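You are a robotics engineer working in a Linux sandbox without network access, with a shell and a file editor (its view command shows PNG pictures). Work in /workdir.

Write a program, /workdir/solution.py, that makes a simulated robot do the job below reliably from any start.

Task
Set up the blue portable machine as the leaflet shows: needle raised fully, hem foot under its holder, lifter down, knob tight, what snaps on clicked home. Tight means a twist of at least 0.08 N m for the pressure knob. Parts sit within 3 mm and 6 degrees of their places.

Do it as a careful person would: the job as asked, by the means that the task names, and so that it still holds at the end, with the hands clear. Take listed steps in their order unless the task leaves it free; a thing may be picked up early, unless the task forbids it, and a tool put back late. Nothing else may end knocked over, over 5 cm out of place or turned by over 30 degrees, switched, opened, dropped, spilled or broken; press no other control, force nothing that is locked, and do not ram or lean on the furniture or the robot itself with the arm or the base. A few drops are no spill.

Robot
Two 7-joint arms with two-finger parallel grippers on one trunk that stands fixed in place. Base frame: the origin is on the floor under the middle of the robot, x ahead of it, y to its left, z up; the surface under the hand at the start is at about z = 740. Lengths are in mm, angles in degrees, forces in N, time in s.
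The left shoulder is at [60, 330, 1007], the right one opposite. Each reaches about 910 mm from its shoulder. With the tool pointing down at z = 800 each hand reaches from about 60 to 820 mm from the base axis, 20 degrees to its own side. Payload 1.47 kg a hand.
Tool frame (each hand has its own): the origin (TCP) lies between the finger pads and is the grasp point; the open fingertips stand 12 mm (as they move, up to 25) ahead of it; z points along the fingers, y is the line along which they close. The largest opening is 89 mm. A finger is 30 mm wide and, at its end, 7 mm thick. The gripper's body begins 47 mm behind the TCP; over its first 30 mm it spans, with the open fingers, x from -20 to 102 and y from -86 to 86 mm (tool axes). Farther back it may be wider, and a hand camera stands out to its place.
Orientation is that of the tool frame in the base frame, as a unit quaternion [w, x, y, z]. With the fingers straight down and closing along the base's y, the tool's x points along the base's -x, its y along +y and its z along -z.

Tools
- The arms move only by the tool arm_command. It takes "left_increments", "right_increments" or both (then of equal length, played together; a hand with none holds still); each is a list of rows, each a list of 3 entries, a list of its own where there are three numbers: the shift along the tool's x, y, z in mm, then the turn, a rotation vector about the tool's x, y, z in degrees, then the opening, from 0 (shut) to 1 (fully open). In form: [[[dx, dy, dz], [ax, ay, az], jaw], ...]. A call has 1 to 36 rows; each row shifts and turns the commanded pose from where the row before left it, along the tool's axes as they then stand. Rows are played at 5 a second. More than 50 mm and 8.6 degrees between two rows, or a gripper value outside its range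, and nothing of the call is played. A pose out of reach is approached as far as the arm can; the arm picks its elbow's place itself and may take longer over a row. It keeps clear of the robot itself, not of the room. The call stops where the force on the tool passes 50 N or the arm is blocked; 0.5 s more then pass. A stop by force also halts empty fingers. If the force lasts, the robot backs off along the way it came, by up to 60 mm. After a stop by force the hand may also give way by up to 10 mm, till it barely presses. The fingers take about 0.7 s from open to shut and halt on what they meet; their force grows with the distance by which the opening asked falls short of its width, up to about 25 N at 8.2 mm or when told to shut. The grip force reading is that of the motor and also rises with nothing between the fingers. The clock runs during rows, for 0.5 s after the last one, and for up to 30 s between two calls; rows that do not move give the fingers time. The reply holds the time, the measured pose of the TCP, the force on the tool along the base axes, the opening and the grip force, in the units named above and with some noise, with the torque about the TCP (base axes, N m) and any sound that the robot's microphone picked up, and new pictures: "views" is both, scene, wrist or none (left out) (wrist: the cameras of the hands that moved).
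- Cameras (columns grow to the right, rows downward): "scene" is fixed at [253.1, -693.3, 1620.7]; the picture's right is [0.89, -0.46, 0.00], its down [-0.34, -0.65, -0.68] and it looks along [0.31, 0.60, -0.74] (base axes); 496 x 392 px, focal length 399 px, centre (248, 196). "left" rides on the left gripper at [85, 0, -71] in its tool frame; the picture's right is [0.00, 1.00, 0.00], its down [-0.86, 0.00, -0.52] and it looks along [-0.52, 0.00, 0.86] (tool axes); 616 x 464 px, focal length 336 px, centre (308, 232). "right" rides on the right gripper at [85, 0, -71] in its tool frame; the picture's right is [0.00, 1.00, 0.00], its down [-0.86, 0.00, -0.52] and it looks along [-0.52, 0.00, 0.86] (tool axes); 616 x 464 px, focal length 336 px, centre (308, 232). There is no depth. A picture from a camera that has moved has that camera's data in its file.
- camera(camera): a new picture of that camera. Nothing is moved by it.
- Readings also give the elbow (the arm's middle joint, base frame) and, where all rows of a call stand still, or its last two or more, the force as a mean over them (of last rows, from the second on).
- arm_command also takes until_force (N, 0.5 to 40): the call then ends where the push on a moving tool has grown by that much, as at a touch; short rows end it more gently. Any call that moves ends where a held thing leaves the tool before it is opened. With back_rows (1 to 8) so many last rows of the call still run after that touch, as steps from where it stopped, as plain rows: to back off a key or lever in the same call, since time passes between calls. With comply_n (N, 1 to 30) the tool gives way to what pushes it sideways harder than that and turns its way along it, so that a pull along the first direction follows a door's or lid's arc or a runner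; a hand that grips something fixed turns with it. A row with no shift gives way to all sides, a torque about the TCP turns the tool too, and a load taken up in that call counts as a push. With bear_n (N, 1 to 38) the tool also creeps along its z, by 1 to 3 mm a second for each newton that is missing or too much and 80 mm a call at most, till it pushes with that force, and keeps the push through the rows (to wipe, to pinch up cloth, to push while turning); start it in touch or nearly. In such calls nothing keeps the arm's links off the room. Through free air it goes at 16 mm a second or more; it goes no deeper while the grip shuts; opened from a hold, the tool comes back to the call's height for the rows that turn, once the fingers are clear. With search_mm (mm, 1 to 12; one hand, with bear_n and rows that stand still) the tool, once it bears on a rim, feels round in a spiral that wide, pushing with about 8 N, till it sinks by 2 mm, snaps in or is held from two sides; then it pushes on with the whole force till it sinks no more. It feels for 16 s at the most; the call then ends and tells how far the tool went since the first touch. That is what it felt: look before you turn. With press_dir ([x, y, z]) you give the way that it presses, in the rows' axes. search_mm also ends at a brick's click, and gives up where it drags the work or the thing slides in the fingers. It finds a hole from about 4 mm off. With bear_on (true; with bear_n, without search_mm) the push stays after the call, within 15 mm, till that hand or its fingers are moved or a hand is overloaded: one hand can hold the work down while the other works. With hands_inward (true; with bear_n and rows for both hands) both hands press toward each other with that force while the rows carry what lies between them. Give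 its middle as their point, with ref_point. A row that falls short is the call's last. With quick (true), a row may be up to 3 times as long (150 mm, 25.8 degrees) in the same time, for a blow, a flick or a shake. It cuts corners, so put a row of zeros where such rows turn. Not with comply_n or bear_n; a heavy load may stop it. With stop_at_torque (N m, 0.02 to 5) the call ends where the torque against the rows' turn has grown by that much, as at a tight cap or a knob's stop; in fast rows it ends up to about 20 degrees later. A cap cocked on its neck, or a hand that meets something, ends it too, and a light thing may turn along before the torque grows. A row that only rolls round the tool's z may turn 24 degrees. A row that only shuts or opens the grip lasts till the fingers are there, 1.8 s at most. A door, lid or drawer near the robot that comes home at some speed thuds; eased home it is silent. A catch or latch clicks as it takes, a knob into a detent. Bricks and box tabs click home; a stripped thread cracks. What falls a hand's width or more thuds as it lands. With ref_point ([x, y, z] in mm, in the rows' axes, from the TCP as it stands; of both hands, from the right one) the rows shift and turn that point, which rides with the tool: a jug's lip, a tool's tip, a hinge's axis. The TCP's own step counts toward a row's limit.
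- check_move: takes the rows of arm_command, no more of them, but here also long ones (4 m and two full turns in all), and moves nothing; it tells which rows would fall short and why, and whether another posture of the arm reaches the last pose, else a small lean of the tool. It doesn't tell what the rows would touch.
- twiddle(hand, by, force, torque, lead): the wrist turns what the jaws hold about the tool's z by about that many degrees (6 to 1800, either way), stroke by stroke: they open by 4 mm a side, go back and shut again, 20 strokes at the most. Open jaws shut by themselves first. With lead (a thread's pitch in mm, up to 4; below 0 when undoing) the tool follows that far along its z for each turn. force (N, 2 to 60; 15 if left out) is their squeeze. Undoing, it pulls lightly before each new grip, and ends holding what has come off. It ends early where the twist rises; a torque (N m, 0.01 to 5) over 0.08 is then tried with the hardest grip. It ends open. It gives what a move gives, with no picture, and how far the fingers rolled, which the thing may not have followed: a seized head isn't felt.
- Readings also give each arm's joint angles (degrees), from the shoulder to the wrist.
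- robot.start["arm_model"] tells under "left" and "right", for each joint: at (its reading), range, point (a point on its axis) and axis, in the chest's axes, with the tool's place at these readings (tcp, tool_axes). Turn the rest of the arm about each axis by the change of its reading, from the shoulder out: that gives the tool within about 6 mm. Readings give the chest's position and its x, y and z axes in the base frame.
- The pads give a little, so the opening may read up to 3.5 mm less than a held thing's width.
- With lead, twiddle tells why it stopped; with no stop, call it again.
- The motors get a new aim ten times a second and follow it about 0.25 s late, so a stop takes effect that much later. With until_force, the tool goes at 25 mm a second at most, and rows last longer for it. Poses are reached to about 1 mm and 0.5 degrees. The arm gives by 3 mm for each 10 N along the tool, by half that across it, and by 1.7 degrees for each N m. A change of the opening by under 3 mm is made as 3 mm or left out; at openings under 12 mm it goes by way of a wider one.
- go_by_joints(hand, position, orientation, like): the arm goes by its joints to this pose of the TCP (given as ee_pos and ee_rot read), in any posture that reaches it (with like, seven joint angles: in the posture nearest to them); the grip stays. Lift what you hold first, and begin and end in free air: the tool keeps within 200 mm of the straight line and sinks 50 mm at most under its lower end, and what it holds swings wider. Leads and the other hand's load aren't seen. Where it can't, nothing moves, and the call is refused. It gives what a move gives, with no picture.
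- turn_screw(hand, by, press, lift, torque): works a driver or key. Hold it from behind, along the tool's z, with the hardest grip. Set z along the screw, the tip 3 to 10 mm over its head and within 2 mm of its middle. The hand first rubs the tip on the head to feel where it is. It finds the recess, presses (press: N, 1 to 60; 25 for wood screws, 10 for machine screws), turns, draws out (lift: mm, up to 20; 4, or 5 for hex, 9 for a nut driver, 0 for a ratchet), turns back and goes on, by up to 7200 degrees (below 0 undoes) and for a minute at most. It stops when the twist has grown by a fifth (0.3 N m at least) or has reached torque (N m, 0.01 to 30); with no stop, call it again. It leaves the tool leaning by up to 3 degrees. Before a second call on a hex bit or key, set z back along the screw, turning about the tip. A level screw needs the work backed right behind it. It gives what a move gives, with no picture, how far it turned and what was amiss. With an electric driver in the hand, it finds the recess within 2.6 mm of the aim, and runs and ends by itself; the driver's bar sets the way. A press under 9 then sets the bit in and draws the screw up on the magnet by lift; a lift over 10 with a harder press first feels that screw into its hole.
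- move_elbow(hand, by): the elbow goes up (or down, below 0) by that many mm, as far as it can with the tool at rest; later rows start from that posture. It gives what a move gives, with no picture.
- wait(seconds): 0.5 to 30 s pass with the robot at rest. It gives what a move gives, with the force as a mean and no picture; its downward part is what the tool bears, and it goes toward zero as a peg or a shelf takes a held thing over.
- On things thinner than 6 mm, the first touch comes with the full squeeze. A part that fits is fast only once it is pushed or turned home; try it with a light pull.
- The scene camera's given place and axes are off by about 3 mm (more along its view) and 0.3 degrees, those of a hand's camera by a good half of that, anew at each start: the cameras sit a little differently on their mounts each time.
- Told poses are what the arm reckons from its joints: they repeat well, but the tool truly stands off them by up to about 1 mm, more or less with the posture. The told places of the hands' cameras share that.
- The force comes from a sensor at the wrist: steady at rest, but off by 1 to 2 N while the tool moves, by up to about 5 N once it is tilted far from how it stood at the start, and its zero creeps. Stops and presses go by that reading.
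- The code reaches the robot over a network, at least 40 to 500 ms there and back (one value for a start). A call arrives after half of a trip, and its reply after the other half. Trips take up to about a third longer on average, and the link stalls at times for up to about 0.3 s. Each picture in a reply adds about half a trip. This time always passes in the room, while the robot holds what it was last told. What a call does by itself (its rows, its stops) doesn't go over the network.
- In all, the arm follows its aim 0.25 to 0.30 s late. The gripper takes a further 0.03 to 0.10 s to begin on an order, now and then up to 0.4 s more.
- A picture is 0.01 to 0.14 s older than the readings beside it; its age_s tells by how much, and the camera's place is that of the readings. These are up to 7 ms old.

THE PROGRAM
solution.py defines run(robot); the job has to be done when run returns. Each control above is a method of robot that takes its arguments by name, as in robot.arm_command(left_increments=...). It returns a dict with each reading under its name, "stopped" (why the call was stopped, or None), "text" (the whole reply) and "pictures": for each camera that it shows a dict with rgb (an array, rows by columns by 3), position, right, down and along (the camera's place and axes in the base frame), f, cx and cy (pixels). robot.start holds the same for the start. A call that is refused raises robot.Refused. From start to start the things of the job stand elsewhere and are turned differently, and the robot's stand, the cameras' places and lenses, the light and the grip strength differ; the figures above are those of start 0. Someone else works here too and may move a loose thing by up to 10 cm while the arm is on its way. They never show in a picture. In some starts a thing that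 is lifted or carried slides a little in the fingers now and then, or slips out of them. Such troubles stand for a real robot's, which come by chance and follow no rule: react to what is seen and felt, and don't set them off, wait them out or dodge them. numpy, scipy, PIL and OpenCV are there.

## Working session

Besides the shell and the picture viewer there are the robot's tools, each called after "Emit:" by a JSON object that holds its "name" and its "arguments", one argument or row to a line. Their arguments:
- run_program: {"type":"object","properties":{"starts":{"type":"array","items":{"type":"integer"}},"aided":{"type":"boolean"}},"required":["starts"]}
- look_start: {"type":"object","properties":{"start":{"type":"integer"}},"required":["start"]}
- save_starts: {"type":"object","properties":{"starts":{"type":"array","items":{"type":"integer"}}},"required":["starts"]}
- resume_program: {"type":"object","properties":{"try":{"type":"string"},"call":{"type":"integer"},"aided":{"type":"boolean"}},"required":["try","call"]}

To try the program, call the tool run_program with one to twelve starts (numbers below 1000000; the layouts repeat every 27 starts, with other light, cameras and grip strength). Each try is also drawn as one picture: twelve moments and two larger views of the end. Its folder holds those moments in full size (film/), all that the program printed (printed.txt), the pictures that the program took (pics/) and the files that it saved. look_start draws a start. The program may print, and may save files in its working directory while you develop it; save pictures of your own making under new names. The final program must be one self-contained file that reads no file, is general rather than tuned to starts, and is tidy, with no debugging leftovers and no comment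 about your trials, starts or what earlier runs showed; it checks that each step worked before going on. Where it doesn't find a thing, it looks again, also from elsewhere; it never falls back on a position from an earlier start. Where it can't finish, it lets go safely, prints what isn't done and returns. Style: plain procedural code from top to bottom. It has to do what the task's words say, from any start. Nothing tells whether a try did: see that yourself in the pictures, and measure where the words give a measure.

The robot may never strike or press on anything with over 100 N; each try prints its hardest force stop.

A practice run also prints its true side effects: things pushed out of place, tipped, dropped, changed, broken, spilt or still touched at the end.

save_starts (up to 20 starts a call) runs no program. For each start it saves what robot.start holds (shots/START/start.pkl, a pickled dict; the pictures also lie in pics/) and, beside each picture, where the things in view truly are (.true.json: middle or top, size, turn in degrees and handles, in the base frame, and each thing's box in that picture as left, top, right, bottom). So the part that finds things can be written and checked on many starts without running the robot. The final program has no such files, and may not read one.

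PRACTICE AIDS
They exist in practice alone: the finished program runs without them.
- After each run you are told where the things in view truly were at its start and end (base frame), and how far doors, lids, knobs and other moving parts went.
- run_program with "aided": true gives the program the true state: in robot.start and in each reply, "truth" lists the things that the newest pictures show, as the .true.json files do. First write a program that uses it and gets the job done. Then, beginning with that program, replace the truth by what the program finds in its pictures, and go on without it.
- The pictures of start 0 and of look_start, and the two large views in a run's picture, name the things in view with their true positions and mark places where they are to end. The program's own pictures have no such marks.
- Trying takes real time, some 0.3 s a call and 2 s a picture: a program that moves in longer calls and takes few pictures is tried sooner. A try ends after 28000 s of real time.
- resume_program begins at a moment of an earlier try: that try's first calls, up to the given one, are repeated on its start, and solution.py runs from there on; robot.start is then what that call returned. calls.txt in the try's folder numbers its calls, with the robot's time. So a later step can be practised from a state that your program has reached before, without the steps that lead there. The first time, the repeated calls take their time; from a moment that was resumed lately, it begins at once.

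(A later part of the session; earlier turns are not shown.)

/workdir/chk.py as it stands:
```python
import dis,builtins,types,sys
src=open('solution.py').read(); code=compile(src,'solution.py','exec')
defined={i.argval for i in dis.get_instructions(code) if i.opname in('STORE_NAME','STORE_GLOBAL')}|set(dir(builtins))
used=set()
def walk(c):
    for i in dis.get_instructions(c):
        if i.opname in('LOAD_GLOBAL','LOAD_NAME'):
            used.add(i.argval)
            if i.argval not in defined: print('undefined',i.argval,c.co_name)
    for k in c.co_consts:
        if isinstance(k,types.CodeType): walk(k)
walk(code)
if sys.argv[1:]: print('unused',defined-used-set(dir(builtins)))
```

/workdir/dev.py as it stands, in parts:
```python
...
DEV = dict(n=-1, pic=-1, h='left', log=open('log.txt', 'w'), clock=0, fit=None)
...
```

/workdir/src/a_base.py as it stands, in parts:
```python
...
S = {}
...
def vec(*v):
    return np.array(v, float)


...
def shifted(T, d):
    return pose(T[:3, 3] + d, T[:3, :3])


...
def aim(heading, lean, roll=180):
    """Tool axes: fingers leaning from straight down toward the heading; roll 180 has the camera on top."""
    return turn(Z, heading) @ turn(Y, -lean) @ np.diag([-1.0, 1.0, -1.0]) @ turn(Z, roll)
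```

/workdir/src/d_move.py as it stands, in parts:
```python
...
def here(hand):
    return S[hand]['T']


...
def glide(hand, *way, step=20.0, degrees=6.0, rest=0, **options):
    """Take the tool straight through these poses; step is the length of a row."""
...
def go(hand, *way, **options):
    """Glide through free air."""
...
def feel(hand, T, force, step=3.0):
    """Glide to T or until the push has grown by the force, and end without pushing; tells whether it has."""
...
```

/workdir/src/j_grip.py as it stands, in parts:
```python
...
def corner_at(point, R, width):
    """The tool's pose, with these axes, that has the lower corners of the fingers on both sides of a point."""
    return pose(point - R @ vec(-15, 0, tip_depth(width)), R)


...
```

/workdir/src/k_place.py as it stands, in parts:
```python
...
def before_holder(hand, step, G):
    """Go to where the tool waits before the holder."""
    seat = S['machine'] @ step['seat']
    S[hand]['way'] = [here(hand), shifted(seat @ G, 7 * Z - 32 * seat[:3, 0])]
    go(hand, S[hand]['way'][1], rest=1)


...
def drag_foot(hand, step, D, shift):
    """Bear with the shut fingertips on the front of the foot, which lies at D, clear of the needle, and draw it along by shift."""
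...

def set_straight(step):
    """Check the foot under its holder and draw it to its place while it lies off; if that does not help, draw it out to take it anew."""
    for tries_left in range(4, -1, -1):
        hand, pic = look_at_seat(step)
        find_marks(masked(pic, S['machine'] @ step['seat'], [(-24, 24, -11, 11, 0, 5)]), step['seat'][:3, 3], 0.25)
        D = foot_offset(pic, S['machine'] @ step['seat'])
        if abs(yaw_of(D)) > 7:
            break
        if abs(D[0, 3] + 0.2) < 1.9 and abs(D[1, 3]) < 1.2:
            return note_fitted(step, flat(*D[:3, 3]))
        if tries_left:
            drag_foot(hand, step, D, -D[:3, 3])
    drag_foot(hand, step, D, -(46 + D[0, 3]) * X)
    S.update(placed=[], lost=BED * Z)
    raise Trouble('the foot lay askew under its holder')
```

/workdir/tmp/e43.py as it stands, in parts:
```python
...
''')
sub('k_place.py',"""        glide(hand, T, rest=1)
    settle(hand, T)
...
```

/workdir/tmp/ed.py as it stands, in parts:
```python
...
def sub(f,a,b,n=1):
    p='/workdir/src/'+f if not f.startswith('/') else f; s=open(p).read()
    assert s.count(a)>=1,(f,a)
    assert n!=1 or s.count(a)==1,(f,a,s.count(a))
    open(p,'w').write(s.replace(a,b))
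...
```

```bash
cd /workdir && cat src/m_job.py src/l_controls.py && cat dev.py && cat sm.py
```

```text
# ---------------------------------------------------------------- the job

TRIES = 9


def part_step(name, kind, seat, holds, entry, **more):
    """One part of the leaflet.

    seat: its place in the machine's frame; entry: how high over that it first meets the machine;
    stuck: from what height on it has not found its way in; past: how far beyond the seat the fingers may aim;
    rise, up, back: where the tool waits over the seat and looks from; push: the forces that it gets while still held;
    press: the opening and the height at which fingertips can press on it; topples: it may be let go only once it is fast."""
    step = dict(name=name, kind=kind, seat=flat(*seat), holds=holds, other_holds=[], entry=entry, stuck=3.5, past=2.5,
                rise=entry + 12, up=8, back=48, slide=0, free=seat[2] > TOP, swings=(), snaps=False, push=(), press=None,
                topples=False, place=put_on, finish=see_home)
    return {**step, **more}


def part_steps():
    """The parts in the leaflet's order."""
    def holds(width, height, *leans):
        return [hold(width, height, lean, cost=25 * k) for k, lean in enumerate(leans)]

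    def on_post(side, z):
        return (*SOCKETS[side][:2], z)

    cover_holds = [hold(5.2, 4.4, lean, 0, RIB, yaw, range(-32, 33, 2), cost=abs(lean - 25))
                   for yaw in (0, 180) for lean in (10, 25, 38, 50, 57)]
    cover_holds += [hold(25.2, 4.4, lean, 0, RIB, yaw + skew, cost=abs(lean - 25) + 3 * abs(skew) + 20)
                    for yaw in (90, -90) for skew in (0, -13, 13, -26, 26) for lean in (10, 25, 38, 52)]
    extension_holds = {yaw: [hold(57, 26, lean, x, 0, yaw, (0, -10, 10), cost=abs(x) + abs(lean - 25))
                             for lean in (0, 25, 40, 55) for x in (0, -20, 20)] for yaw in (0, 180)}
    end_holds = [hold(57, 37, lean, x, 0, yaw, (0, -10, 10, -20, 20), cost=100 + abs(x))
                 for lean in (0, 3, 15, 40, 60) for x in (-46, -36, 36, 46) for yaw in (0, 180)]
    foot_holds = [hold(12.5, -1.5, lean, 7, 0, yaw, range(-30, 31, 10), cost=lean) for yaw in (0, 180) for lean in (10, 25, 45, 60)]
    return [
        part_step('bobbin case', 'case', (0, 0, 38.5), holds(32.5, 7.5, 52), 6, rise=32, press=(24, 13)),
        part_step('wound bobbin', 'bobbin', (0, 0, 42.2), holds(20.8, 6.5, 52), 9.5, rise=28, stuck=7, past=-3.8, thread='red'),
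        part_step('hook cover', 'cover', (0, 0, 58.5), [hold(5.2, 4.4, 52, 1, RIB)], 4, other_holds=cover_holds,
                  back=62, stuck=2.8, snaps=True, press=(0, 3)),
        part_step('bed extension', 'extension', (33, 71.5, 12), extension_holds[0], 7, other_holds=extension_holds[180] + end_holds,
                  rise=25, slide=17, back=70, up=35, finish=push_along),
        part_step('empty bobbin', 'bobbin', WINDER, holds(20.8, 1.2, 40, 52, 64), 17.5,
                  stuck=6, snaps=True, push=(25,), press=(8, 11.5), thread=None),
        part_step('pressure knob', 'knob', STUD, holds(26, 3, 27, 38), 15, stuck=10, swings=(45, -45), finish=tighten),
        *[part_step(side + ' spool post', 'post', on_post(side, 238.5), holds(6, 14, 42, 54), 8.5,
                    stuck=5.5, snaps=True, push=(25, 31, 37), press=(8, 13), topples=True) for side in HANDS],
        *[part_step(side + ' felt', 'felt', on_post(side, 251.5), holds(29.5, -1.5, 40, 52), 62, stuck=25, press=(10, 5)) for side in HANDS],
        *[part_step(colour + ' reel', 'reel', on_post(side, 256.5), holds(30, 14, 40, 52), 57, stuck=25, press=(10, 42), thread=colour)
          for side, colour in zip(HANDS, ('red', 'yellow'))],
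        *[part_step(side + ' spool cap', 'cap', on_post(side, 298.5), holds(14, 4.5, 40, 52), 15,
                    stuck=11, snaps=True, push=(18,), press=(16, 4)) for side in HANDS],
        part_step('hem foot', 'foot', (46.2, 0, BED), [hold(12.5, -1.5, lean, 2, cost=15 * abs(lean - 69)) for lean in (69, 67)], 0,
                  other_holds=foot_holds, rise=2, back=60, up=22, place=slip_under, finish=set_straight),
    ]


def fit(step):
    """Bring a part to its seat, unless it was last seen there, and make it fast."""
    if not S['placed'] or any(map(holding, HANDS)):
        S['placed'] = []
        step['place'](fetch(step), step)
    step['finish'](step)


def persist(action, *what):
    """Do something, trying again after trouble."""
    moved = False
    for S['setbacks'] in range(TRIES):
        try:
            if moved:
                find_machine()
                moved = False
            return action(*what)
        except Trouble as trouble:
            for hand in HANDS:
                holding(hand)
                back_out(hand)
            if S['setbacks'] == TRIES - 1:
                raise
            print('Trying again:', trouble)
            moved = moved or isinstance(trouble, Moved)


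def run(robot):
    *steps, foot = part_steps()
    todo = [(step['name'], fit, step) for step in steps] + [('needle', raise_needle), (foot['name'], fit, foot), ('lifter', lower_lifter)]
    try:
        begin(robot)
        notice(find_machine(), PARTS, S['machine'][:3, 3], 450)
        for view in AROUND[2::-1]:
            survey(*view)
        while todo:
            persist(*todo[0][1:])
            todo.pop(0)
    except Trouble as trouble:
        print('Giving up: %s. Not done: %s.' % (trouble, ', '.join(job[0] for job in todo)))
    for hand in HANDS:
        try:
            if holding(hand):
                set_down(hand)
            park(hand)
        except Trouble as trouble:
            print('While clearing the hands:', trouble)


# ---------------------------------------------------------------- the wheel and the lifter

def mark_angle(pic):
    """The way that the red mark on the wheel's face points, from the back over the top, in degrees."""
    grid = np.array([(x, 0, z) for x in np.arange(-23, 23, 0.25) for z in np.arange(-23, 23, 0.25) if x * x + z * z < 23 ** 2])
    points = at(S['machine'], WHEEL - 5 * Y + grid)
    red = grid[(sample(pic['tone'], project(pic, points))[:, 0] > 0.6) & shows(pic, points)]
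    if not 100 < len(red) < 1200:
        raise Trouble('the red mark of the wheel does not show')
    along = np.linalg.svd(red - red.mean(0), full_matrices=False)[2][0]
    x, _, z = along * np.sign(along @ red.mean(0))
    return np.degrees(np.arctan2(z, x))


def wheel_pose(lean, back=0):
    """The tool's pose with its fingers around the wheel and its camera before the wheel's face."""
    R = S['machine'][:3, :3] @ aim(0, lean, -90)
    return pose(at(S['machine'], WHEEL) - R[:, 2] * (13 + back), R)


def raise_needle():
    """Turn the wheel stroke by stroke, its top toward the front, till its red mark is on top."""
    hand, stroke = 'right', 35
    options = [dict(hand=hand, way=[wheel_pose(lean, 55), wheel_pose(lean), wheel_pose(lean + stroke)], width=WIDEST, cost=0, lean=lean)
               for lean in range(-10, 66, 5)]
    first = lean = begin_at(options, 'the wheel', False)['lean']
    jaws(hand, WIDEST)
    find_marks(look(hand), WINDER)
    go(hand, wheel_pose(lean), step=10, rest=1)

    def roll_to(end):
        go(hand, *[wheel_pose(a) for a in np.linspace(lean, end, int(abs(end - lean) / 5) + 2)[1:]], rest=1)
        return end

    for _ in range(10):
        todo = (90 - mark_angle(look(hand)) + 90) % 360 - 90
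        if abs(todo) < 3:
            break
        if not first - 8 < lean + todo < first + stroke + 4:
            lean = roll_to(first if todo > 0 else first + stroke)
        if not 50 < jaws(hand, 0) < 62:
            jaws(hand, WIDEST)
            break
        lean = roll_to(np.clip(lean + todo, first - 8, first + stroke + 4))
        jaws(hand, WIDEST)
    go(hand, wheel_pose(lean, 55), step=10)
    if abs(todo) >= 3:
        raise Trouble('the red mark of the wheel does not come to the top')


def paddle_at(angle):
    """The pose, in the room, of the lifter when it is turned down by this angle."""
    return S['machine'] @ pose(LIFTER, turn(Y, -angle))


def lifter_angle(pic):
    points = np.array([(x, y, 3.5) for x in np.arange(-78, -57, 3) for y in np.arange(-8, 9, 4)])
    angles = np.arange(-10, 71, 2)
    red = np.array([coloured(pic, at(paddle_at(a), points), 'red') for a in angles])
    if red.max() < 0.4:
        raise Trouble('the lifter does not show')
    return angles[red > red.max() - 0.1].mean()


def lower_lifter():
    """Press the lifter's paddle down along its arc with the shut fingers."""
    options = []
    for hand in HANDS:
        for lean in (84, 88, 92):
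            way = [corner_at(at(paddle_at(a), (-60, 0, 3)), S['machine'][:3, :3] @ aim(0, lean), 0) for a in (-8, 20, 48)]
            options.append(dict(hand=hand, way=[shifted(way[0], -70 * ahead(way[0]))] + way, width=0, cost=abs(lean - 88)))
    plan = begin_at(options, 'the lifter', False)
    hand, R = plan['hand'], plan['way'][0][:3, :3]
    jaws(hand, 0)
    go(hand, plan['way'][1], step=10)
    for angle in range(0, 49, 8):
        T = corner_at(at(paddle_at(angle), (-60, 0, 3)), R, 0)
        if feel(hand, T, 15):
            break
    blocked = angle < 48 or np.linalg.norm(here(hand)[:3, 3] - T[:3, 3]) > 5
    go(hand, shifted(here(hand), 4 * Z - 6 * ahead(here(hand))), shifted(here(hand), 10 * Z - 40 * ahead(here(hand))), plan['way'][0], step=10)
    jaws(hand, WIDEST)
    if blocked or lifter_angle(look(hand)) < 35:
        raise Trouble('the lifter does not go all the way down')

# ---- development only
import time, pickle, traceback, base64
np.set_printoptions(precision=1, suppress=True, linewidth=200)
KEYS = {(359, 157, 1155): 0, (352, 172, 1133): 1, (380, 92, 1154): 2, (392, 246, 1094): 3, (366, 140, 1112): 4, (383, 87, 1076): 5, (373, 118, 1132): 6, (415, 205, 1081): 7, (337, 201, 1166): 8, (340, 195, 1162): 9, (363, 147, 1155): 10, (372, 122, 1126): 11, (361, 152, 1139): 12, (332, 208, 1182): 13, (362, 147, 1136): 14, (444, 336, 1121): 15, (362, 150, 1138): 16, (346, 184, 1172): 17, (370, 128, 1103): 18, (349, 176, 1119): 19}
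DEV = dict(n=-1, pic=-1, h='left', log=open('log.txt', 'w'), clock=0, fit=None)
_print = print
def log(*a):
    _print(*a, file=DEV['log'], flush=True)
def print(*a):
    _print(*a); log('!!', *a)
def start_id(robot):
    p = np.array(robot.start['left_ee_pos'])
    return next((n for k, n in KEYS.items() if np.abs(p - k).max() < 2), None)
_note = note
def note(reply):
    r = _note(reply)
    DEV['n'] += 1; DEV['clock'] = reply['clock']
    extra = [l for l in reply['text'].split('\n') if not l.startswith(('left_', 'right_', 'left joints', 'right joints', 'clock', 'chest', 'It is shown', 'truth', 'stops so far'))]
    h = DEV['h']
    if DEV['n']:
        log('  #%d t%.0f %s' % (DEV['n'], reply['clock'], h[0]), S[h]['T'][:3, 3], 'F', S[h]['force'], 'tz %.2f' % (S[h]['torque'] @ S[h]['T'][:3, 2]), 'w', S[h]['width'], DEV.pop('what', ''), ' | '.join(extra).replace('; the commanded pose is now the measured one', '')[:300])
    return r
_play = play
def play(hand, rows, **o):
    DEV['h'] = hand; DEV['what'] = ' '.join('%s=%s' % (k, v) for k, v in o.items() if k != 'press_dir')
    return _play(hand, rows, **o)
_travel = travel
def travel(hand, goal):
    DEV['h'] = hand; DEV['what'] = 'travel'
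    if type(S['robot']).__name__ != 'Spy':
        rb = S['robot']; g = rb.go_by_joints
        class Spy:
            spied = True
            def __getattr__(self, k): return getattr(rb, k)
            def go_by_joints(self, **k):
                q0 = S[k['hand']]['joints']
                try: r = g(**k)
                except rb.Refused as e:
                    log('   refused', q0.round().tolist(), np.round(k['like']).tolist(), str(e)[:300]); raise
                q = np.array(r[k['hand'] + '_joint angles'])
                if np.abs(q - k['like']).max() > 6: log('   OTHER POSTURE', q0.round().tolist(), np.round(k['like']).tolist(), q.round().tolist())
                return r
        S['robot'] = Spy()
    r = _travel(hand, goal)
    if not r: log('travel refused')
    return r
_look = look
def look(h):
    p = _look(h); DEV['n'] += 1; DEV['pic'] += 1; p['n'] = DEV['pic']
    log('  #%d P%d picture %s w %.1f' % (DEV['n'], p['n'], h, S[h]['width']))
    return p
_fit_edges = fit_edges
def fit_edges(pics, models, *a, **k):
    x, share = _fit_edges(pics, models, *a, **k)
    DEV['fit'] = pics, models(x), share
    DEV['fits'] = DEV.get('fits', [])[-20:] + [DEV['fit']]
    return x, share
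def overlay(tag):
    pics, models, share = DEV['fit']
    pic = pics[-1]; uv = project(pic, models[-1][:, :3]); ok = shows(pic, models[-1][:, :3])
    if not ok.any(): ok[:] = True
    r = np.clip(np.ptp(uv[ok], axis=0).max() / 2 + 15, 50, 260); s = 200 / r; o = (uv[ok].max(0) + uv[ok].min(0)) / 2 - r
    im = cv2.warpAffine(pic['rgb'][:, :, ::-1], np.array([[s, 0, -o[0] * s], [0, s, -o[1] * s]]), (400, 400), flags=cv2.INTER_CUBIC)
    im = np.clip(255 * (im / 255 * 1.1) ** 0.8, 0, 255).astype(np.uint8)
    for p, k in zip(np.clip((uv - o) * s, -999, 999), ok):
        cv2.circle(im, (int(p[0] * 8), int(p[1] * 8)), 7, (0, 255, 0) if k else (0, 0, 255), -1, cv2.LINE_AA, 3)
    cv2.putText(im, '%d %s %.2f' % (pic.get('n', -1), tag, share), (3, 14), 0, 0.5, (0, 255, 255), 1)
    cv2.imwrite('dbg_%03d_%s.jpg' % (pic.get('n', -1), tag), im)
    return share
def six(T):
    return np.r_[T[:3, 3], rotvec(T[:3, :3])]
def wrapped(f, after):
    def g(*a, **k):
        t = time.process_time()
        try: r = f(*a, **k)
        except Trouble as e:
            after(e, time.process_time() - t, *a); raise
        after(r, time.process_time() - t, *a)
        return r
    return g
def bad(r): return isinstance(r, Trouble)
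calibrate = wrapped(calibrate, lambda r, t, h: (log('mount', h, S[h]['mount'].tolist()), log('cast', h, S[h]['cast'].tolist())))
find_machine = wrapped(find_machine, lambda r, t: bad(r) or log('machine', [*map(float, S['machine'][:3, 3].round(2)), round(float(yaw_of(S['machine'])), 2)]))
notice = wrapped(notice, lambda r, t, *a: log('notice %.1fs' % t, ' '.join('%s(%d,%d,%d|%d %.2f%s)' % (v['kind'], *v['T'][:3, 3], yaw_of(v['T']), v['score'], ' ' + (thread_of(v) or '') if v['kind'] in ('bobbin', 'reel') else '') for v in r)))
locate = wrapped(locate, lambda r, t, pics, kind, *a: log('locate', kind, six(r[0]), '%.2f' % r[1], overlay('loc') and ''))
find_marks = wrapped(find_marks, lambda r, t, *a: log('marks', r if bad(r) else r[0], '%.2f' % overlay('marks'), 'M', S['machine'][:3, 3], '%.2f' % yaw_of(S['machine'])))
begin_at = wrapped(begin_at, lambda r, t, o, what, *a: log('begin_at', what, '%.1fs' % t, r if bad(r) else (r['hand'], 'cost %d' % r['cost'], 'head %d lean %d' % (np.degrees(np.arctan2(*ahead(r['way'][-1])[1::-1])), np.degrees(np.arccos(np.clip(-r['way'][-1][2, 2], -1, 1)))), S[r['hand']]['joints'].round().tolist())))
_measure_held = measure_held
def measure_held(hand, pic):
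    try: return _measure_held(hand, pic)
    finally:
        held = S[hand]['held']
        if held:
            P = pic['tool'] @ inv(held['G']); share = max(f[2] for f in DEV['fits'] if f[0][-1].get('n') == pic['n'])
            DEV['fit'] = [pic], [placed(P, edges_seen(PARTS[held['kind']], P, pic))], share
            log('held moved', six(held['first'] @ inv(held['G'])), '%.2f' % overlay('held'))
height_over = wrapped(height_over, lambda r, t, *a: log('   height %.1f' % r))
gauge = wrapped(gauge, lambda r, t, h, *a: bad(r) or log('gauged %.1f' % sunk(S[h]['held'])))
press_on = wrapped(press_on, lambda r, t, *a: log('pressed', a[2]))
twist_on = wrapped(twist_on, lambda r, t, *a: log('   twist %.3f' % r))
def best_overlay(tag):
    DEV['fit'] = max([f for f in DEV['fits'] if f[0][-1].get('n') == DEV['pic']] or DEV['fits'], key=lambda f: f[2])
    return overlay(tag)
inspect = wrapped(inspect, lambda r, t, step: log('inspect', r if bad(r) else six(r[1]), '%.2f' % best_overlay('insp')))
foot_offset = wrapped(foot_offset, lambda r, t, *a: log('foot offset', r if bad(r) else six(r)))
note_fitted = wrapped(note_fitted, lambda r, t, step, Q: log('fitted' if not bad(r) else 'NOT FITTED', step['name'], six(Q), 'clicks', S['clicks']))
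mark_angle = wrapped(mark_angle, lambda r, t, pic: log('mark', r))
lifter_angle = wrapped(lifter_angle, lambda r, t, pic: log('lifter', r))
_persist = persist
def persist(action, *what):
    log('=====', action.__name__, what[0]['name'] if what else '', 'call', DEV['n'], 't %.0f' % DEV['clock'], 'cpu %.0f' % time.process_time())
    pickle.dump({k: v for k, v in S.items() if k != 'robot'}, open('state_%04d.pkl' % DEV['n'], 'wb'))
    return _persist(action, *what)
_run = run
def run(robot):
    try: _run(robot)
    except Exception: print(traceback.format_exc())
    log('===== END t %.0f cpu %.0f' % (DEV['clock'], time.process_time()))
def only(robot, names, views=(2, 1, 0)):
    steps = {s['name']: s for s in part_steps()}
    try:
        begin(robot)
        notice(find_machine(), PARTS, S['machine'][:3, 3], 450)
        for k in views: survey(*AROUND[k])
        for name in names:
            try: persist(fit, steps[name]) if name in steps else persist(globals()[name])
            except Trouble as e:
                print('Not done:', name, e); S['placed'] = []
                if any(S[h]['held'] for h in HANDS): break
        for hand in HANDS: park(hand)
    except Exception:
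        print(traceback.format_exc())
    _print('\n' * 2000)

def resume(robot, state=None, **jaw):
    S.update(robot=robot, clicks=0, setbacks=0, machine=None, room=None, things=[], trays=[], fitted=[], placed=[], lost=None, sore=[])
    for hand in HANDS: S[hand] = dict(jaw=WIDEST, held=None, way=None, mount=np.zeros(6), cast=np.zeros(3))
    if state: S.update(pickle.loads(base64.b64decode(state)))
    note(robot.start)
    for hand in HANDS: S[hand]['jaw'] = jaw.get(hand, S[hand]['width'])
"""python3 sm.py 32 [starts] - one line for each step that was not plain"""
import sys,re,glob
for d in sorted(glob.glob('runs/%03d_start*'%int(sys.argv[1])),key=lambda d:int(d.split('start')[1])):
    n=d.split('start')[1]
    if sys.argv[2:] and n not in sys.argv[2:]: continue
    print('--',n)
    L=open(d+'/log.txt').read()
    for sec in L.split('=====')[1:]:
        ls=sec.split('\n'); head=re.sub(r' cpu.*|fit |call ','',ls[0]).strip(); out=[]; c=0
        for l in ls[1:]:
            m=re.match(r'  #(\d+)',l)
            if m: c=int(m.group(1))
            l=re.sub(' +',' ',l).replace('[ ','[')
            if l.startswith('!!'): out.append('%d %s'%(c,l[3:].replace('Trying again: ','').replace('; the commanded pose is now the measured one','')[:110]))
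            elif m and re.search('blocked|leant|passed|thud|crack',l): out.append('%d %s'%(c,re.sub(r'.* w \S+','',l)[:80]))
            elif l.startswith('held moved') and max(abs(float(v)) for v in re.findall(r'-?\d+\.\d*',l)[:6])>3: out.append('%d %s'%(c,l[5:]))
            elif l.startswith('gauged'): out.append(l)
            elif l.startswith('foot offset'): out.append(l[12:])
            elif l.startswith('begin_at a bare'): out.append('%d regrip'%c)
            elif l.startswith('travel refused'): out.append('%d noroute'%c)
        if out or 'END' in head: print(' ',head,'|',' | '.join(out))
```

```bash
cd /workdir && cat src/a_base.py src/d_move.py src/e_world.py src/g_parts.py
```

```text
import contextlib
import heapq

import cv2
import numpy as np
from scipy.spatial.transform import Rotation

X, Y, Z = np.eye(3)
HANDS = ('left', 'right')
TABLE = 740.0
CHANCE = np.random.default_rng(0)
S = {}


class Trouble(Exception):
    """A step did not work out; the text says what was seen or felt."""


class Moved(Trouble):
    """The machine may have been shifted and has to be found anew."""


# ---------------------------------------------------------------- poses

def vec(*v):
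    return np.array(v, float)


def unit(v):
    return np.asarray(v, float) / np.linalg.norm(v)


def turn(axis, deg):
    return Rotation.from_rotvec(unit(axis) * np.radians(deg)).as_matrix()


def pose(p=(0, 0, 0), R=np.eye(3)):
    T = np.eye(4)
    T[:3, :3], T[:3, 3] = R, p
    return T


def flat(x, y, z, yaw=0.0):
    return pose((x, y, z), turn(Z, yaw))


def inv(T):
    return pose(-T[:3, :3].T @ T[:3, 3], T[:3, :3].T)


def at(T, p):
    return np.asarray(p, float) @ T[:3, :3].T + T[:3, 3]


def shifted(T, d):
    return pose(T[:3, 3] + d, T[:3, :3])


def swung(T, point, axis, deg):
    R = turn(axis, deg)
    return pose(point - R @ point, R) @ T


def rotvec(R):
    return np.degrees(Rotation.from_matrix(R).as_rotvec())


def nudge(x):
    """A pose from a shift (mm) and a rotation vector (degrees)."""
    return pose(x[:3], Rotation.from_rotvec(np.radians(x[3:6])).as_matrix())


def yaw_of(T):
    return np.degrees(np.arctan2(T[1, 0], T[0, 0]))


def wrap(deg):
    return (deg + 180) % 360 - 180


def aim(heading, lean, roll=180):
    """Tool axes: fingers leaning from straight down toward the heading; roll 180 has the camera on top."""
    return turn(Z, heading) @ turn(Y, -lean) @ np.diag([-1.0, 1.0, -1.0]) @ turn(Z, roll)


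# ---------------------------------------------------------------- moving

def note(reply):
    for hand in HANDS:
        if hand + '_ee_pos' in reply:
            w, x, y, z = reply[hand + '_ee_rot']
            S[hand].update(T=pose(reply[hand + '_ee_pos'], Rotation.from_quat([x, y, z, w]).as_matrix()),
                           joints=np.array(reply[hand + '_joint angles'], float),
                           force=np.array(reply[hand + '_ft_force'], float),
                           torque=np.array(reply[hand + '_ft_torque'], float),
                           width=float(reply[hand + '_grip_width']))
    sounds = ' '.join(reply['text'].split('heard:')[1:])
    S['clicks'] += any(word in sounds for word in ('click', 'snap', 'pop'))
    return reply


def here(hand):
    return S[hand]['T']


def other(hand):
    return HANDS[hand == 'left']


def play(hand, rows, **options):
    """Play rows of shift and turn with the opening that the hand was last told."""
    rows = [[list(map(float, r[:3])), list(map(float, r[3:])), float(S[hand]['jaw'] / WIDEST)] for r in rows]
    for k in range(0, len(rows), 36):
        reply = note(S['robot'].arm_command(**{hand + '_increments': rows[k:k + 36]}, **options))
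        if reply['stopped']:
            break
    return reply


def glide(hand, *way, step=20.0, degrees=6.0, rest=0, **options):
    """Take the tool straight through these poses; step is the length of a row."""
    rows, last = [], here(hand)
    for T in way:
        for P in between(last, T, step, degrees):
            D, last = inv(last) @ P, P
            rows.append(np.r_[D[:3, 3], rotvec(D[:3, :3])])
    return play(hand, rows + [np.zeros(6)] * rest, **options)


def upset(hand, stopped):
    """The trouble that a stop in free air means; a posture in which the arm met something is shunned from then on."""
    if 'blocked' in stopped or 'leant on' in stopped:
        S['sore'].append(S[hand]['joints'])
    return Trouble(stopped) if 'held thing' in stopped else Moved(stopped)


def go(hand, *way, **options):
    """Glide through free air."""
    reply = glide(hand, *way, **options)
    stopped = reply['stopped'] or ('leant on' in reply['text'] and 'the arm leant on something')
    if not stopped and np.linalg.norm(here(hand)[:3, 3] - way[-1][:3, 3]) > 3:
        stopped = glide(hand, way[-1], step=5, rest=1, until_force=6)['stopped']
    if stopped:
        raise upset(hand, stopped)


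def settle(hand, T, loose=0 * X):
    """Bring the tool, which is close by, to T within a few tenths of a millimetre, unless something resists.

    Along the direction loose, and in its turn, it then need not be as exact."""
    idle = S[hand]['force']
    for _ in range(8 if loose.any() else 5):
        D = inv(here(hand)) @ T
        miss, off = np.r_[D[:3, 3], rotvec(D[:3, :3])], T[:3, 3] - here(hand)[:3, 3]
        error = np.abs(np.r_[off - 0.6 * (off @ loose) * loose, 0.5 * miss[3:]]).max()
        if not 0.35 < error < 3.5 or np.linalg.norm(S[hand]['force'] - idle) > 2.5:
            return
        play(hand, [0.6 * miss, np.zeros(6)])


def feel(hand, T, force, step=3.0):
    """Glide to T or until the push has grown by the force, and end without pushing; tells whether it has."""
    stopped = glide(hand, T, step=step, degrees=3, until_force=force)['stopped']
    if stopped and 'force on the tool' not in stopped:
        raise upset(hand, stopped)
    short = here(hand)[:3, 3] - T[:3, 3]
    if not stopped and np.linalg.norm(short) > 2:
        glide(hand, shifted(here(hand), short), step=8)
    return bool(stopped)


def feel_round(hand):
    """Bear on a rim and feel round for the way in, then ease off."""
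    down = (-Z @ here(hand)[:3, :3]).tolist()
    play(hand, [np.zeros(6)] * 6, bear_n=10, press_dir=down, search_mm=4)
    play(hand, [np.zeros(6)] * 5, bear_n=1, press_dir=down)


def lift(hand, by, step=12.0):
    go(hand, shifted(here(hand), by * Z), step=step)


def jaws(hand, width):
    S[hand]['jaw'] = min(width, WIDEST)
    play(hand, [np.zeros(6)] * 2)
    return S[hand]['width']


# ---------------------------------------------------------------- planning

def load_balls(hand):
    """What the hand holds, as balls in the tool's frame."""
    held = S[hand]['held']
    if not held:
        return []
    x, y, z = PARTS[held['kind']]['size']
    r = min(x, y, max(z / 2, 7))
    spread = [np.linspace(r - half, half - r, int(half / r + 0.9)) if half > r else [0] for half in (x, y, z / 2)]
    centres = at(inv(held['G']), [(a, b, c + z / 2) for a in spread[0] for b in spread[1] for c in spread[2]])
    return np.c_[centres, np.full(len(centres), r * 1.15)]


def clearances(hand, joints, blocks, width, load=()):
    """For rows of joint angles, the arm's balls and each one's distance from the blocks and from the other arm at rest."""
    centres, radii = arm_balls(hand, joints, width, load)
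    theirs, their_radii = arm_balls(other(hand), S[other(hand)]['rest'], WIDEST)
    away = np.linalg.norm(centres[:, :, None] - theirs[0, FINGERS::2], axis=-1) - their_radii[FINGERS::2]
    return centres, np.minimum(gaps(centres, radii, blocks), away.min(2) - radii - 30)


def hand_room(way, width, blocks, fingers):
    """The least distance of the hand from the blocks at these poses; with fingers, of those too, leaving out table and trays."""
    balls = hand_balls(width)
    centres = np.array([at(T, balls[:, :3]) for T in way])
    room = gaps(centres[:, FINGERS:], balls[FINGERS:, 3], blocks).min()
    return min(room, 3 + gaps(centres[:, :FINGERS], balls[:FINGERS, 3], blocks[1 + len(S['trays']):]).min()) if fingers else room


def way_strain(hand, joints, way, blocks):
    """For rows of joint angles at the first pose of a way, how awkward its worst point is."""
    worst = 0
    for T in [way[0]] + [P for A, B in zip(way, way[1:]) for P in between(A, B, 50, 20)]:
        joints, miss = follow(hand, joints, T)
        gap = clearances(hand, joints, blocks, 0)[1][:, -ARM:]
        tight = 1.5 * np.maximum(0, 35 - gap.min(1)) + 8 * np.maximum(0, 35 - gap[:, -3:].min(1))
        sore = 400 * np.any([np.abs(joints - q).max(1) < 20 for q in S['sore']], 0)
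        worst = np.maximum(worst, strain(hand, joints) + NEVER * ((miss > 1.5) | (gap.min(1) < 0)) + tight + sore)
    return worst


def best_posture(hand, way, blocks):
    """The posture at the first pose from which the arm best follows the others, and how awkward that is."""
    start = postures(hand, way[0])
    if not len(start):
        return None, np.inf
    cost = strain(hand, start) + 0.04 * np.abs(start - S[hand]['joints']).sum(1)
    cost += 0.15 * max(0, -way[-1][1, 3] * np.sign(SHOULDER[hand][1]))
    cost += 3 * np.maximum(0, 10 - clearances(hand, start, blocks, 0)[1][:, -ARM:].min(1))
    keep = np.argsort(cost)[:90:2]
    cost = 0.5 * cost[keep] + way_strain(hand, start[keep], way, blocks)
    return start[keep][cost.argmin()], cost.min()


def choose(options, fingers=True):
    """The best of the options with its posture, or None if none will do.

    Each is a dict with hand, way, width and cost, and maybe a last test,
    or the thing that it reaches for and the opening (gape) with which it first looks at that."""
    best, blocks = None, {}
    queue = [(option['cost'], k, False) for k, option in enumerate(options)]
    heapq.heapify(queue)
    while queue and queue[0][0] < (best['cost'] - 15 if best else NEVER):
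        cost, k, has_room = heapq.heappop(queue)
        option = options[k]
        hand, way, thing = option['hand'], option['way'], option.get('thing')
        if id(thing) not in blocks:
            blocks[id(thing)] = obstacles(thing)
        if has_room:
            joints, more = best_posture(hand, way, blocks[id(thing)])
            if cost + more < (best['cost'] if best else NEVER) and option.get('test', lambda option: True)(option):
                best = dict(option, joints=joints, cost=cost + more)
        else:
            room = hand_room(way, option['width'], blocks[id(thing)], fingers)
            room = min(room, hand_room(way[:1], option['gape'], blocks[id(thing)], True)) if thing else room
            heapq.heappush(queue, (cost + 5 * max(0, 15 - room) + NEVER * (room < 2), k, True))
    return best


def stepping_stones(hand, joints):
    """Postures above and behind this one."""
    T, out = tool_pose(hand, joints), []
    inward = unit((SHOULDER[hand] - T[:3, 3]) * (1, 1, 0))
    for up, back in ((40, 0), (40, 90), (90, 0), (150, 60), (260, 60), (1120 - T[2, 3], 0), (1130 - T[2, 3], 170)):
        q = joints[None]
        for P in between(T, shifted(T, up * Z + back * inward), 40, 15):
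            q, miss = follow(hand, q, P)
        if miss[0] < 2:
            out.append(q[0])
    return out


def bow(hand, a, b):
    """How far a point ahead of the tool strays from a straight line when the joints go evenly from a to b."""
    arm = links(hand, np.linspace(a, b, 13))
    points = arm['p'] + 80 * arm['R'][:, :, 2]
    return np.linalg.norm(points - np.linspace(points[0], points[-1], 13), axis=1).max()


def find_route(hand, goal, barred):
    """Postures that lead to the goal with the arm clear all the way, without the barred legs; None if there are none."""
    blocks, width, load, now = obstacles(), S[hand]['width'], load_balls(hand), S[hand]['joints']
    ends, room = clearances(hand, np.array([now, goal]), blocks, width, load)

    def clear(a, b):
        if any(min(np.abs(np.r_[a, b] - leg).max(), np.abs(np.r_[b, a] - leg).max()) < 3 for leg in barred):
            return False
        joints = np.linspace(a, b, int(np.abs(b - a).max() / 2) + 3)
        if bow(hand, a, b) > 300:
            return False
        centres, gap = clearances(hand, joints, blocks, width, load)
        need = np.min([room[k] - 3 + 0.08 * np.linalg.norm(centres - ends[k], axis=-1) for k in (0, 1)], 0)
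        return bool(np.all(gap > np.minimum(need, 25)))

    if clear(now, goal):
        return [goal]
    home = S[hand]['rest']
    trees = [[now]], [[goal]]
    hints = [stepping_stones(hand, q) + [home] for q in (now, goal)]
    for n in range(2000):
        near, far = trees[n % 2], trees[1 - n % 2]
        base = near[CHANCE.integers(len(near))][-1]
        q = base + CHANCE.normal(size=7) * CHANCE.choice([2, 6, 20]) + CHANCE.uniform(0, 0.3) ** 2 * 3 * (home - base)
        q = hints[n % 2].pop(0) if hints[n % 2] else q
        path = min(near, key=lambda path: np.linalg.norm(path[-1] - q))
        if strain(hand, q[None])[0] < NEVER and clear(path[-1], q):
            near.append(path + [q])
            for rest in sorted(far, key=lambda path: np.linalg.norm(path[-1] - q))[:2]:
                if clear(q, rest[-1]):
                    stones, route = (near[-1] + rest[::-1])[::1 - 2 * (n % 2)], []
                    while len(stones) > 1:
                        stones = stones[next(k for k in range(len(stones) - 1, 0, -1) if k == 1 or clear(stones[0], stones[k])):]
                        route.append(stones[0])
                    return route
    return None


def take_leg(hand, goal):
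    """Go evenly by the joints to a posture; tells whether the arm got there.

    With a load the robot takes only ways that are nearly straight, so the leg is cut into short ones,
    and the tool is led along those that it will not take."""
    start = S[hand]['joints']
    stray, swing = (25, 45) if S[hand]['held'] else (120, 360)
    stops = np.linspace(start, goal, int(max(np.sqrt(bow(hand, start, goal) / stray), np.abs(goal - start).max() / swing)) + 2)
    for last, joints in zip(stops, stops[1:]):
        T = tool_pose(hand, joints)
        x, y, z, w = Rotation.from_matrix(T[:3, :3]).as_quat()
        try:
            reply = note(S['robot'].go_by_joints(hand=hand, position=T[:3, 3].tolist(), orientation=[w, x, y, z], like=joints.tolist()))
            if reply['stopped']:
                raise upset(hand, reply['stopped'])
        except S['robot'].Refused:
            if not S[hand]['held']:
                return False
            go(hand, *[tool_pose(hand, q) for q in np.linspace(last, joints, 4)[1:]], rest=1)
        arm, wanted = links(hand, S[hand]['joints']), links(hand, joints)
        if np.linalg.norm(arm['elbow'] - wanted['elbow']) > 90 or np.linalg.norm(arm['p'] - wanted['p']) > 10:
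            return False
    return True


def travel(hand, goal):
    """Go to a posture by a clear route; tells whether that worked."""
    barred, S[hand]['way'] = [], None
    for _ in range(4):
        route = find_route(hand, goal, barred)
        if route is None:
            break
        for joints in route:
            start = S[hand]['joints']
            if not take_leg(hand, joints):
                barred += [np.r_[start, joints], np.r_[S[hand]['joints'], joints]]
                break
        else:
            return True
    return False


def park(hand):
    if np.abs(S[hand]['joints'] - S[hand]['rest']).max() > 15 and not travel(hand, S[hand]['rest']):
        raise Trouble('the %s arm does not get back to its rest' % hand)


def ready(plan):
    """Whether the tool is at the plan's first pose, in a posture that is about as good as the planned one."""
    hand, way = plan['hand'], plan['way']
    now, planned = way_strain(hand, np.array([S[hand]['joints'], plan['joints']]), way, obstacles(plan.get('thing')))
    return np.all(np.abs(here(hand) - way[0]) < (0.05, 0.05, 0.05, 10)) and now < planned + 120


def begin_at(options, what, fingers=True):
    """Go to the first pose of the best option that the robot will go to, and give that option.

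    After setbacks the choice is left more to chance, so that the same way is not tried over and over."""
    options = [dict(o, cost=o['cost'] + CHANCE.uniform(0, 40 * min(S['setbacks'], 4))) for o in options]
    for _ in range(4):
        plan = choose(options, fingers)
        if plan is None:
            break
        hand, first = plan['hand'], plan['way'][0]
        park(other(hand))
        if plan.get('gape', WIDEST) < S[hand]['jaw']:
            jaws(hand, plan['gape'])
        if not ready(plan):
            travel(hand, plan['joints'])
        if ready(plan):
            if 'gape' in plan:
                jaws(hand, plan['gape'])
            S[hand]['way'] = plan['way']
            return plan
        options = [o for o in options if o['hand'] != hand or np.any(np.abs(o['way'][0] - first) > (0.2, 0.2, 0.2, 30))]
    raise Trouble('no arm reaches ' + what)


def back_out(hand):
    """Leave the last place of work by the way on which the tool came; what is stuck there is let go."""
    way, S[hand]['way'] = S[hand]['way'], None
    if way and len(way) > 1 and np.linalg.norm(here(hand)[:3, 3] - way[0][:3, 3]) > 10:
        if not S[hand]['held'] and S[hand]['jaw'] == 0 and S[hand]['width'] > 2:
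            jaws(hand, S[hand]['width'] + 10)
        if glide(hand, way[1], step=5, degrees=3, until_force=10)['stopped'] and holding(hand):
            jaws(hand, S[hand]['width'] + 7)
            S[hand]['held'] = None
            glide(hand, way[1], step=5, degrees=3, until_force=10)
        glide(hand, way[0], step=5, degrees=3, until_force=10)


# ---------------------------------------------------------------- the machine and the room
# The machine's frame has its origin on the table under the middle of the bobbin pit, x to the back, y to the left.
# DECKS are the heights at which a loose part may lie, the table's and the machine's, with their bounds.

BED, TOP = 62.0, 237.0
STUD, WINDER = vec(56.4, 3.5, 238.8), vec(50.5, -221, 238.5)
SOCKETS = {'left': vec(56.6, -118.5, 247), 'right': vec(56.6, -172.7, 247)}
WHEEL, LIFTER = vec(55, -285, 186), vec(64, -64, 150)
BODY = [(19, 92.5, -40, 39, 120, TOP), (19, 92.5, -256, 39, 163, TOP), (8, 92.5, -262, -173, 0, 163), (24, 86, -290, -256, 155, 217),
        (-33, 97, -262, 43, 0, BED), (-37, 101, -270, 102, 0, 12), (-17, 64, -76, -52, 145, 155), (42, 64, -8, 12, 70, 120)]
DECKS = {0: (-900, 900, -900, 900), 12: (-37, 101, 43, 102), BED: (-33, 97, -262, 100), TOP: (19, 92.5, -256, 39)}
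WALLS = [(-900, 800, 552, 900, 0, 1500), (400, 800, -900, 900, 0, 1500)]
LEAFLET = pose((182, 0, 0), turn(Y, 35)), (0, 150, 118, 560, 0, 310)

TOP_LINES = np.vstack([line((x, -225, TOP), (x, 15, TOP), 40) for x in (18.8, 92.3)])
STUD_EDGES = arc(STUD, 8.8, 30)
WINDER_EDGES = arc(WINDER, 8.15, 28)
SOCKET_EDGES = {side: np.vstack([arc(p, 9, 30), arc(p, 3, 14)]) for side, p in SOCKETS.items()}
RECESS_EDGES = rectangle(-24.6, 24.6, -36.8, 36.8, BED, 2.5)
RING_EDGES = np.vstack([arc(vec(0, 0, 44.3), r, 44) for r in (20.7, 16.8)])
PLATE_EDGES = np.vstack([rectangle(26.4, 76, -32, 32, BED), rectangle(43.2, 45.2, -3.5, 3.5, BED, 1.2)]
                        + [rectangle(33.8, 61.2, s * 4.7, s * 7.05, BED, 2) for s in (1, -1)])
RAIL_EDGES = np.vstack([line((x, 48, z), (x, 93, z), 16) for x, z in ((54.4, 11.8), (54.4, 15.5), (56.2, 18), (71.8, 18))]
                       + [line((57, 93.9, 18), (71, 93.9, 18), 6), line((-15, 101.4, 11.8), (85, 101.4, 11.8), 30)])
MARKS = np.vstack([TOP_LINES, STUD_EDGES, WINDER_EDGES, *SOCKET_EDGES.values(), RECESS_EDGES, RING_EDGES, PLATE_EDGES, RAIL_EDGES])


def obstacles(but=None):
    """The room as blocks; the table and the trays come first."""
    M = S['machine']
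    if M is None:
        return [block(np.eye(4), 250, 1500, -1500, 1500, 0, 1020), block(np.eye(4), -500, 1500, 560, 900, 0, 2000)]
    blocks = [block(M, -900, 800, -900, 900, -200, 0)] + [block(pose(p), -70, 70, -70, 70, 0, 10) for p in S['trays']]
    blocks += [block(pose(S['room'][:3, 3]), *wall) for wall in WALLS]
    studs = [(x - 9, x + 9, y - 9, y + 9, TOP, z) for (x, y, _), z in zip([STUD, WINDER, *SOCKETS.values()], (254, 256, 247, 247))]
    blocks += [block(M, *b) for b in BODY + studs] + [block(M @ LEAFLET[0], *LEAFLET[1])]
    things = [(t['kind'], t['T']) for t in S['things'] if t is not but] + [(kind, M @ T) for kind, T in S['fitted'] + S['placed']]
    for kind, T in things:
        blocks += [block(T, *box) for box in PARTS[kind]['boxes']]
    return blocks


# ---------------------------------------------------------------- what the parts look like
# Each part's frame lies on its underside, turned as the machine's frame when the part is in its place.
# edges: what shows from above; level: the height of the main ones; drums: (radius, from, to) of round bodies;
# patches: points on and around the part with the colours that they may have; size: half length, half width, height;
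# stands: the heights over the table at which the part may stand in its tray.

COLOURS = dict(white=(0.07, -0.13, 0.65, 0.17, 0.17, 0.55), pale=(0.09, -0.15, 0.5, 0.17, 0.19, 0.6),
               grey=(0.05, -0.09, -0.25, 0.13, 0.15, 0.65), dark=(0.08, -0.14, -0.8, 0.22, 0.22, 0.9),
               dim=(0, -0.1, -1.2, 0.8, 0.8, 1.7), metal=(0.08, -0.12, 0.4, 0.25, 0.28, 1.1),
               green=(-0.6, -0.58, -0.5, 0.35, 0.3, 0.8), mint=(-0.36, -0.15, -0.3, 0.28, 0.15, 1.1),
               blue=(-0.27, 0.14, 0.0, 0.24, 0.16, 1.0), wood=(0.3, -0.41, -0.3, 0.16, 0.18, 1.0),
               red=(1.1, -0.1, -0.5, 0.6, 0.4, 1.3), yellow=(0.3, -1.3, -0.3, 0.3, 0.65, 1.3))


def ring(r, z):
    return arc(vec(0, 0, z), r, int(12 + 2.4 * r))


def round_part(rims, drums, patches, tray, stands=(4,)):
    size = np.max(drums, 0)[[0, 0, 2]]
    patches = [(ring(r, z), colour) for r, z, colour in patches] + [(ring(size[0] + 6, 0), tray + ' wood')]
    return dict(edges=np.vstack([ring(*rim) for rim in rims]), level=rims[0][1], drums=drums, patches=patches,
                size=size, boxes=[(-r, r, -r, r, low, high) for r, low, high in drums], stands=stands, yaws=[0])


def flat_part(edges, level, patches, boxes, stands, yaws):
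    return dict(edges=np.vstack(edges), level=level, drums=[], patches=patches,
                size=np.max(boxes, 0)[1::2], boxes=boxes, stands=stands, yaws=yaws)


RIB = -22.9
FOOT_OUTLINE = [(17.6, 7.9), (0, 8.2), (-5.2, 7.9), (-10.1, 6.5), (-12.5, 4.8), (-12.4, 1.4), (-17.6, 1.4), (-17.7, -2.6),
                (-11, -2.8), (-3.4, -3.6), (-1.2, -6.4), (17.6, -6.6)]
FOOT_BARS = np.array([(-2.2, y, 1.2) for y in (-2, -1, 0, 1, 2)] + [(18.4, y, 1.9) for y in (-5.5, -4.5, 5, 6, 7)])
PARTS = {
    'case': round_part([(16.15, 13), (12.25, 13)], [(16.15, 0, 13)], [(14, 13, 'dark')], 'mint'),
    'bobbin': round_part([(10.3, 11.5), (2.85, 11.5)], [(10.3, 0, 11.5)], [(6.8, 11.5, 'white'), (0.6, 11.5, 'dim')], 'mint'),
    'knob': round_part([(11, 16), (12.85, 13.8)], [(12.85, 0, 13.8), (11, 0, 16)], [(8, 16, 'metal'), (1, 16, 'metal')], 'mint'),
    'post': round_part([(7.9, 13), (2.55, 74.3)], [(7.9, 10, 13), (2.9, 0, 74)],
                       [(5.5, 13, 'pale'), (0.5, 45, 'pale grey'), (0.5, 73, 'pale')], 'grey', (7,)),
    'felt': round_part([(14.9, 5), (3.3, 5)], [(14.9, 0, 5)], [(10, 5, 'green')], 'grey', (12, 4)),
    'reel': round_part([(15, 42), (4.3, 42)], [(15, 0, 42)], [(12, 42, 'white'), (7, 42, 'white')], 'grey'),
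    'cap': round_part([(15.6, 4), (6.9, 14), (3, 14)], [(15.6, 0, 4), (6.9, 0, 14)], [(12, 4, 'dark'), (5, 14, 'dark')], 'grey'),
    'foot': flat_part(
        [outline([(x, y, 1.2) for x, y in FOOT_OUTLINE], 1.2), line((19, -6.3, 2.6), (19, 7.7, 2.6), 12), rectangle(-3.2, -1.1, -3.3, 3.4, 1.2, 1)], 1.2,
        [(rectangle(2, 15, -3, 6, 2), 'metal'), (line((-5, -1, 2), (-15, -0.5, 2)), 'metal')]
        + [(line(a, b), 'mint wood') for a, b in (((-18, 13, 0), (22, 13, 0)), ((-18, -11, 0), (22, -11, 0)), ((24, -8, 2), (24, 10, 2)))],
        [(-18, 19, -6.6, 8, 0, 5)], (16, 4), range(0, 360, 8)),
    'cover': flat_part(
        [rectangle(-24.3, 24.3, -36.5, 36.5, z) for z in (3, 0)] + [rectangle(-12.6, 12.6, RIB - 2.6, RIB + 2.6, 12, 2)], 3,
        [(rectangle(-19, 19, -12, 31, 3), 'grey'), (rectangle(-20, 20, -33, -14, 3), 'grey')]
        + [(side, 'mint wood') for side in np.array_split(rectangle(-30, 30, -42, 42, 2), 4)],
        [(-24.3, 24.3, -36.5, 36.5, 0, 3), (-12.6, 12.6, RIB - 2.6, RIB + 2.6, 3, 12)], (0,), range(0, 180, 6)),
    'extension': flat_part(
        [line((-64.4, -28.3, 49.3), (64.4, -28.3, 49.3), 36), line((-45.4, 28.3, 49.3), (45.4, 28.3, 49.3), 26)]
        + [line((x, -28.3, 49.3), (x, 9.3, 49.3), 12) for x in (-64.4, 64.4)]
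        + [arc(vec(x, 9.3, 49.3), 19, 9, a, a + 90) for x, a in ((45.4, 0), (-45.4, 90))], 49.3,
        [(rectangle(-55, 55, -20, 18, 50, 8), 'white'), (rectangle(-30, 30, -5, 5, 50, 8), 'white'),
         (rectangle(-80, 80, -44, 44, 25, 8), 'mint wood')],
        [(-65, 65, -28.5, 28.5, 0, 50)], (0,), range(0, 180, 4)),
}
PARTS['post']['held'] = dict(edges=np.vstack([ring(2.55, 74.3), arc(13 * Z, 7.9, 140), arc(13 * Z, 2.5, 20)]), drums=[(2.2, 13, 74)])
ROUND = [kind for kind in PARTS if PARTS[kind]['drums']]
```

```bash
cd /workdir && cat x12.py && cat tmp/ed.py && grep -n "def corner_at" -A8 src/*.py && grep -n "def tip_depth" -A5 src/*.py
```

```text
OFFS = [(2.5, 3.2, 0), (0, -3, 0), (-4.5, 0, 0), (-3, -2.0, 2), (0, 1.0, -17), (0, 2.5, -3)]
STARTS = {1: 0, 2: 1, 10: 2, 4: 3, 6: 4, 18: 5}
_reach_under = reach_under
def reach_under(hand, T):
    seat = S['machine'] @ flat(46.2, 0, BED); x, y, a = DEV.pop('off', (0, 0, 0))
    _reach_under(hand, seat @ flat(x, y, 0, a) @ inv(seat) @ T)
def run(robot):
    global TRIES
    TRIES = 3
    DEV['off'] = OFFS[STARTS[start_id(robot)]]
    only(robot, ['hook cover'] * (DEV['off'][2] != 0) + ['raise_needle', 'hem foot', 'lower_lifter'], (0,))
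import re,sys
def sub(f,a,b,n=1):
    p='/workdir/src/'+f if not f.startswith('/') else f; s=open(p).read()
    assert s.count(a)>=1,(f,a)
    assert n!=1 or s.count(a)==1,(f,a,s.count(a))
    open(p,'w').write(s.replace(a,b))
def func(f,name,new):
    """replace a whole top-level function"""
    p='/workdir/src/'+f; s=open(p).read()
    m=re.search(r'^def %s\(.*?(?=^\S|\Z)'%name,s,re.S|re.M)
    assert m,(f,name)
    tail=re.search(r'\n*\Z',m.group(0)).group(0)
    open(p,'w').write(s[:m.start()]+(new.strip('\n')+tail if new.strip() else '')+s[m.end():])
src/j_grip.py:5:def corner_at(point, R, width):
src/j_grip.py-6-    """The tool's pose, with these axes, that has the lower corners of the fingers on both sides of a point."""
src/j_grip.py-7-    return pose(point - R @ vec(-15, 0, tip_depth(width)), R)
src/j_grip.py-8-
src/j_grip.py-9-
src/j_grip.py-10-def hold(width, height, lean, x=0.0, y=0.0, yaw=0, skews=(0,), cost=0):
src/j_grip.py-11-    """A grip in a part's frame, with the fingers' lower corner at this height on both sides of (x, y).
src/j_grip.py-12-
src/j_grip.py-13-    The jaws may come askew by the given angles, and turn the part as they shut."""
src/b_arm.py:91:def tip_depth(width):
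src/b_arm.py-92-    """How far the fingertips stand ahead of the tool's origin at this opening."""
src/b_arm.py-93-    return np.sqrt(55.0 ** 2 - (width / 2 - 8.9) ** 2) - 30.0
src/b_arm.py-94-
src/b_arm.py-95-
src/b_arm.py-96-def hand_balls(width):
```

```bash
cd /workdir && python3 - <<'E'
import sys; sys.path.insert(0,'tmp')
from ed import *
sub('k_place.py','''def set_straight(step):''','''def push_foot(hand, step, D):
    """Find the bed by touch before the foot, which lies short of its seat at D, and push it on by its toe with the shut fingertips."""
    seat = S['machine'] @ step['seat']
    G, forward = corner_at(vec(-17.7, D[1, 3] - 0.6, 0), aim(0, 82), 0), seat[:3, 0]
    start = shifted(seat @ G, (D[0, 3] - 4) * forward)
    S[hand]['jaw'] = 0
    before_holder(hand, step, G)
    go(hand, shifted(start, 7 * Z), step=8, rest=1)
    feel(hand, shifted(start, -3 * Z), 3, step=1.5)
    T = shifted(seat @ G, (here(hand)[2, 3] + 1.8 - start[2, 3]) * Z)
    glide(hand, shifted(T, (D[0, 3] - 4) * forward), rest=1)
    feel(hand, T, 4, step=1.5)
    go(hand, shifted(here(hand), 5 * Z - 10 * forward), S[hand]['way'][0], step=10)


def set_straight(step):''')
sub('k_place.py','''        if tries_left:
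            drag_foot(hand, step, D, -D[:3, 3])
''','''        if tries_left and abs(D[1, 3]) < 1.2 and D[0, 3] < 0:
            push_foot(hand, step, D)
        elif tries_left:
            drag_foot(hand, step, D, -D[:3, 3])
''')
sub('k_place.py','for tries_left in range(4, -1, -1):','for tries_left in range(5, -1, -1):')
sub('k_place.py','Check the foot under its holder and draw it to its place','Check the foot under its holder and move it to its place')
s=open('x12.py').read()
s=s.replace("OFFS = [(2.5, 3.2, 0), (0, -3, 0), (-4.5, 0, 0), (-3, -2.0, 2), (0, 1.0, -17), (0, 2.5, -3)]","OFFS = [(-3.5, 0, 0), (-2, -3, 0), (-4.5, 0, 0), (-3, -2.0, 2), (0, 1.0, -17), (-3, 2.5, -3)]")
s=s.replace("['hook cover'] * (DEV['off'][2] != 0)","['hook cover']")
open('x12.py','w').write(s)
E
python3 build.py dev.py x12.py && python3 chk.py
```

```text
(no output)
```

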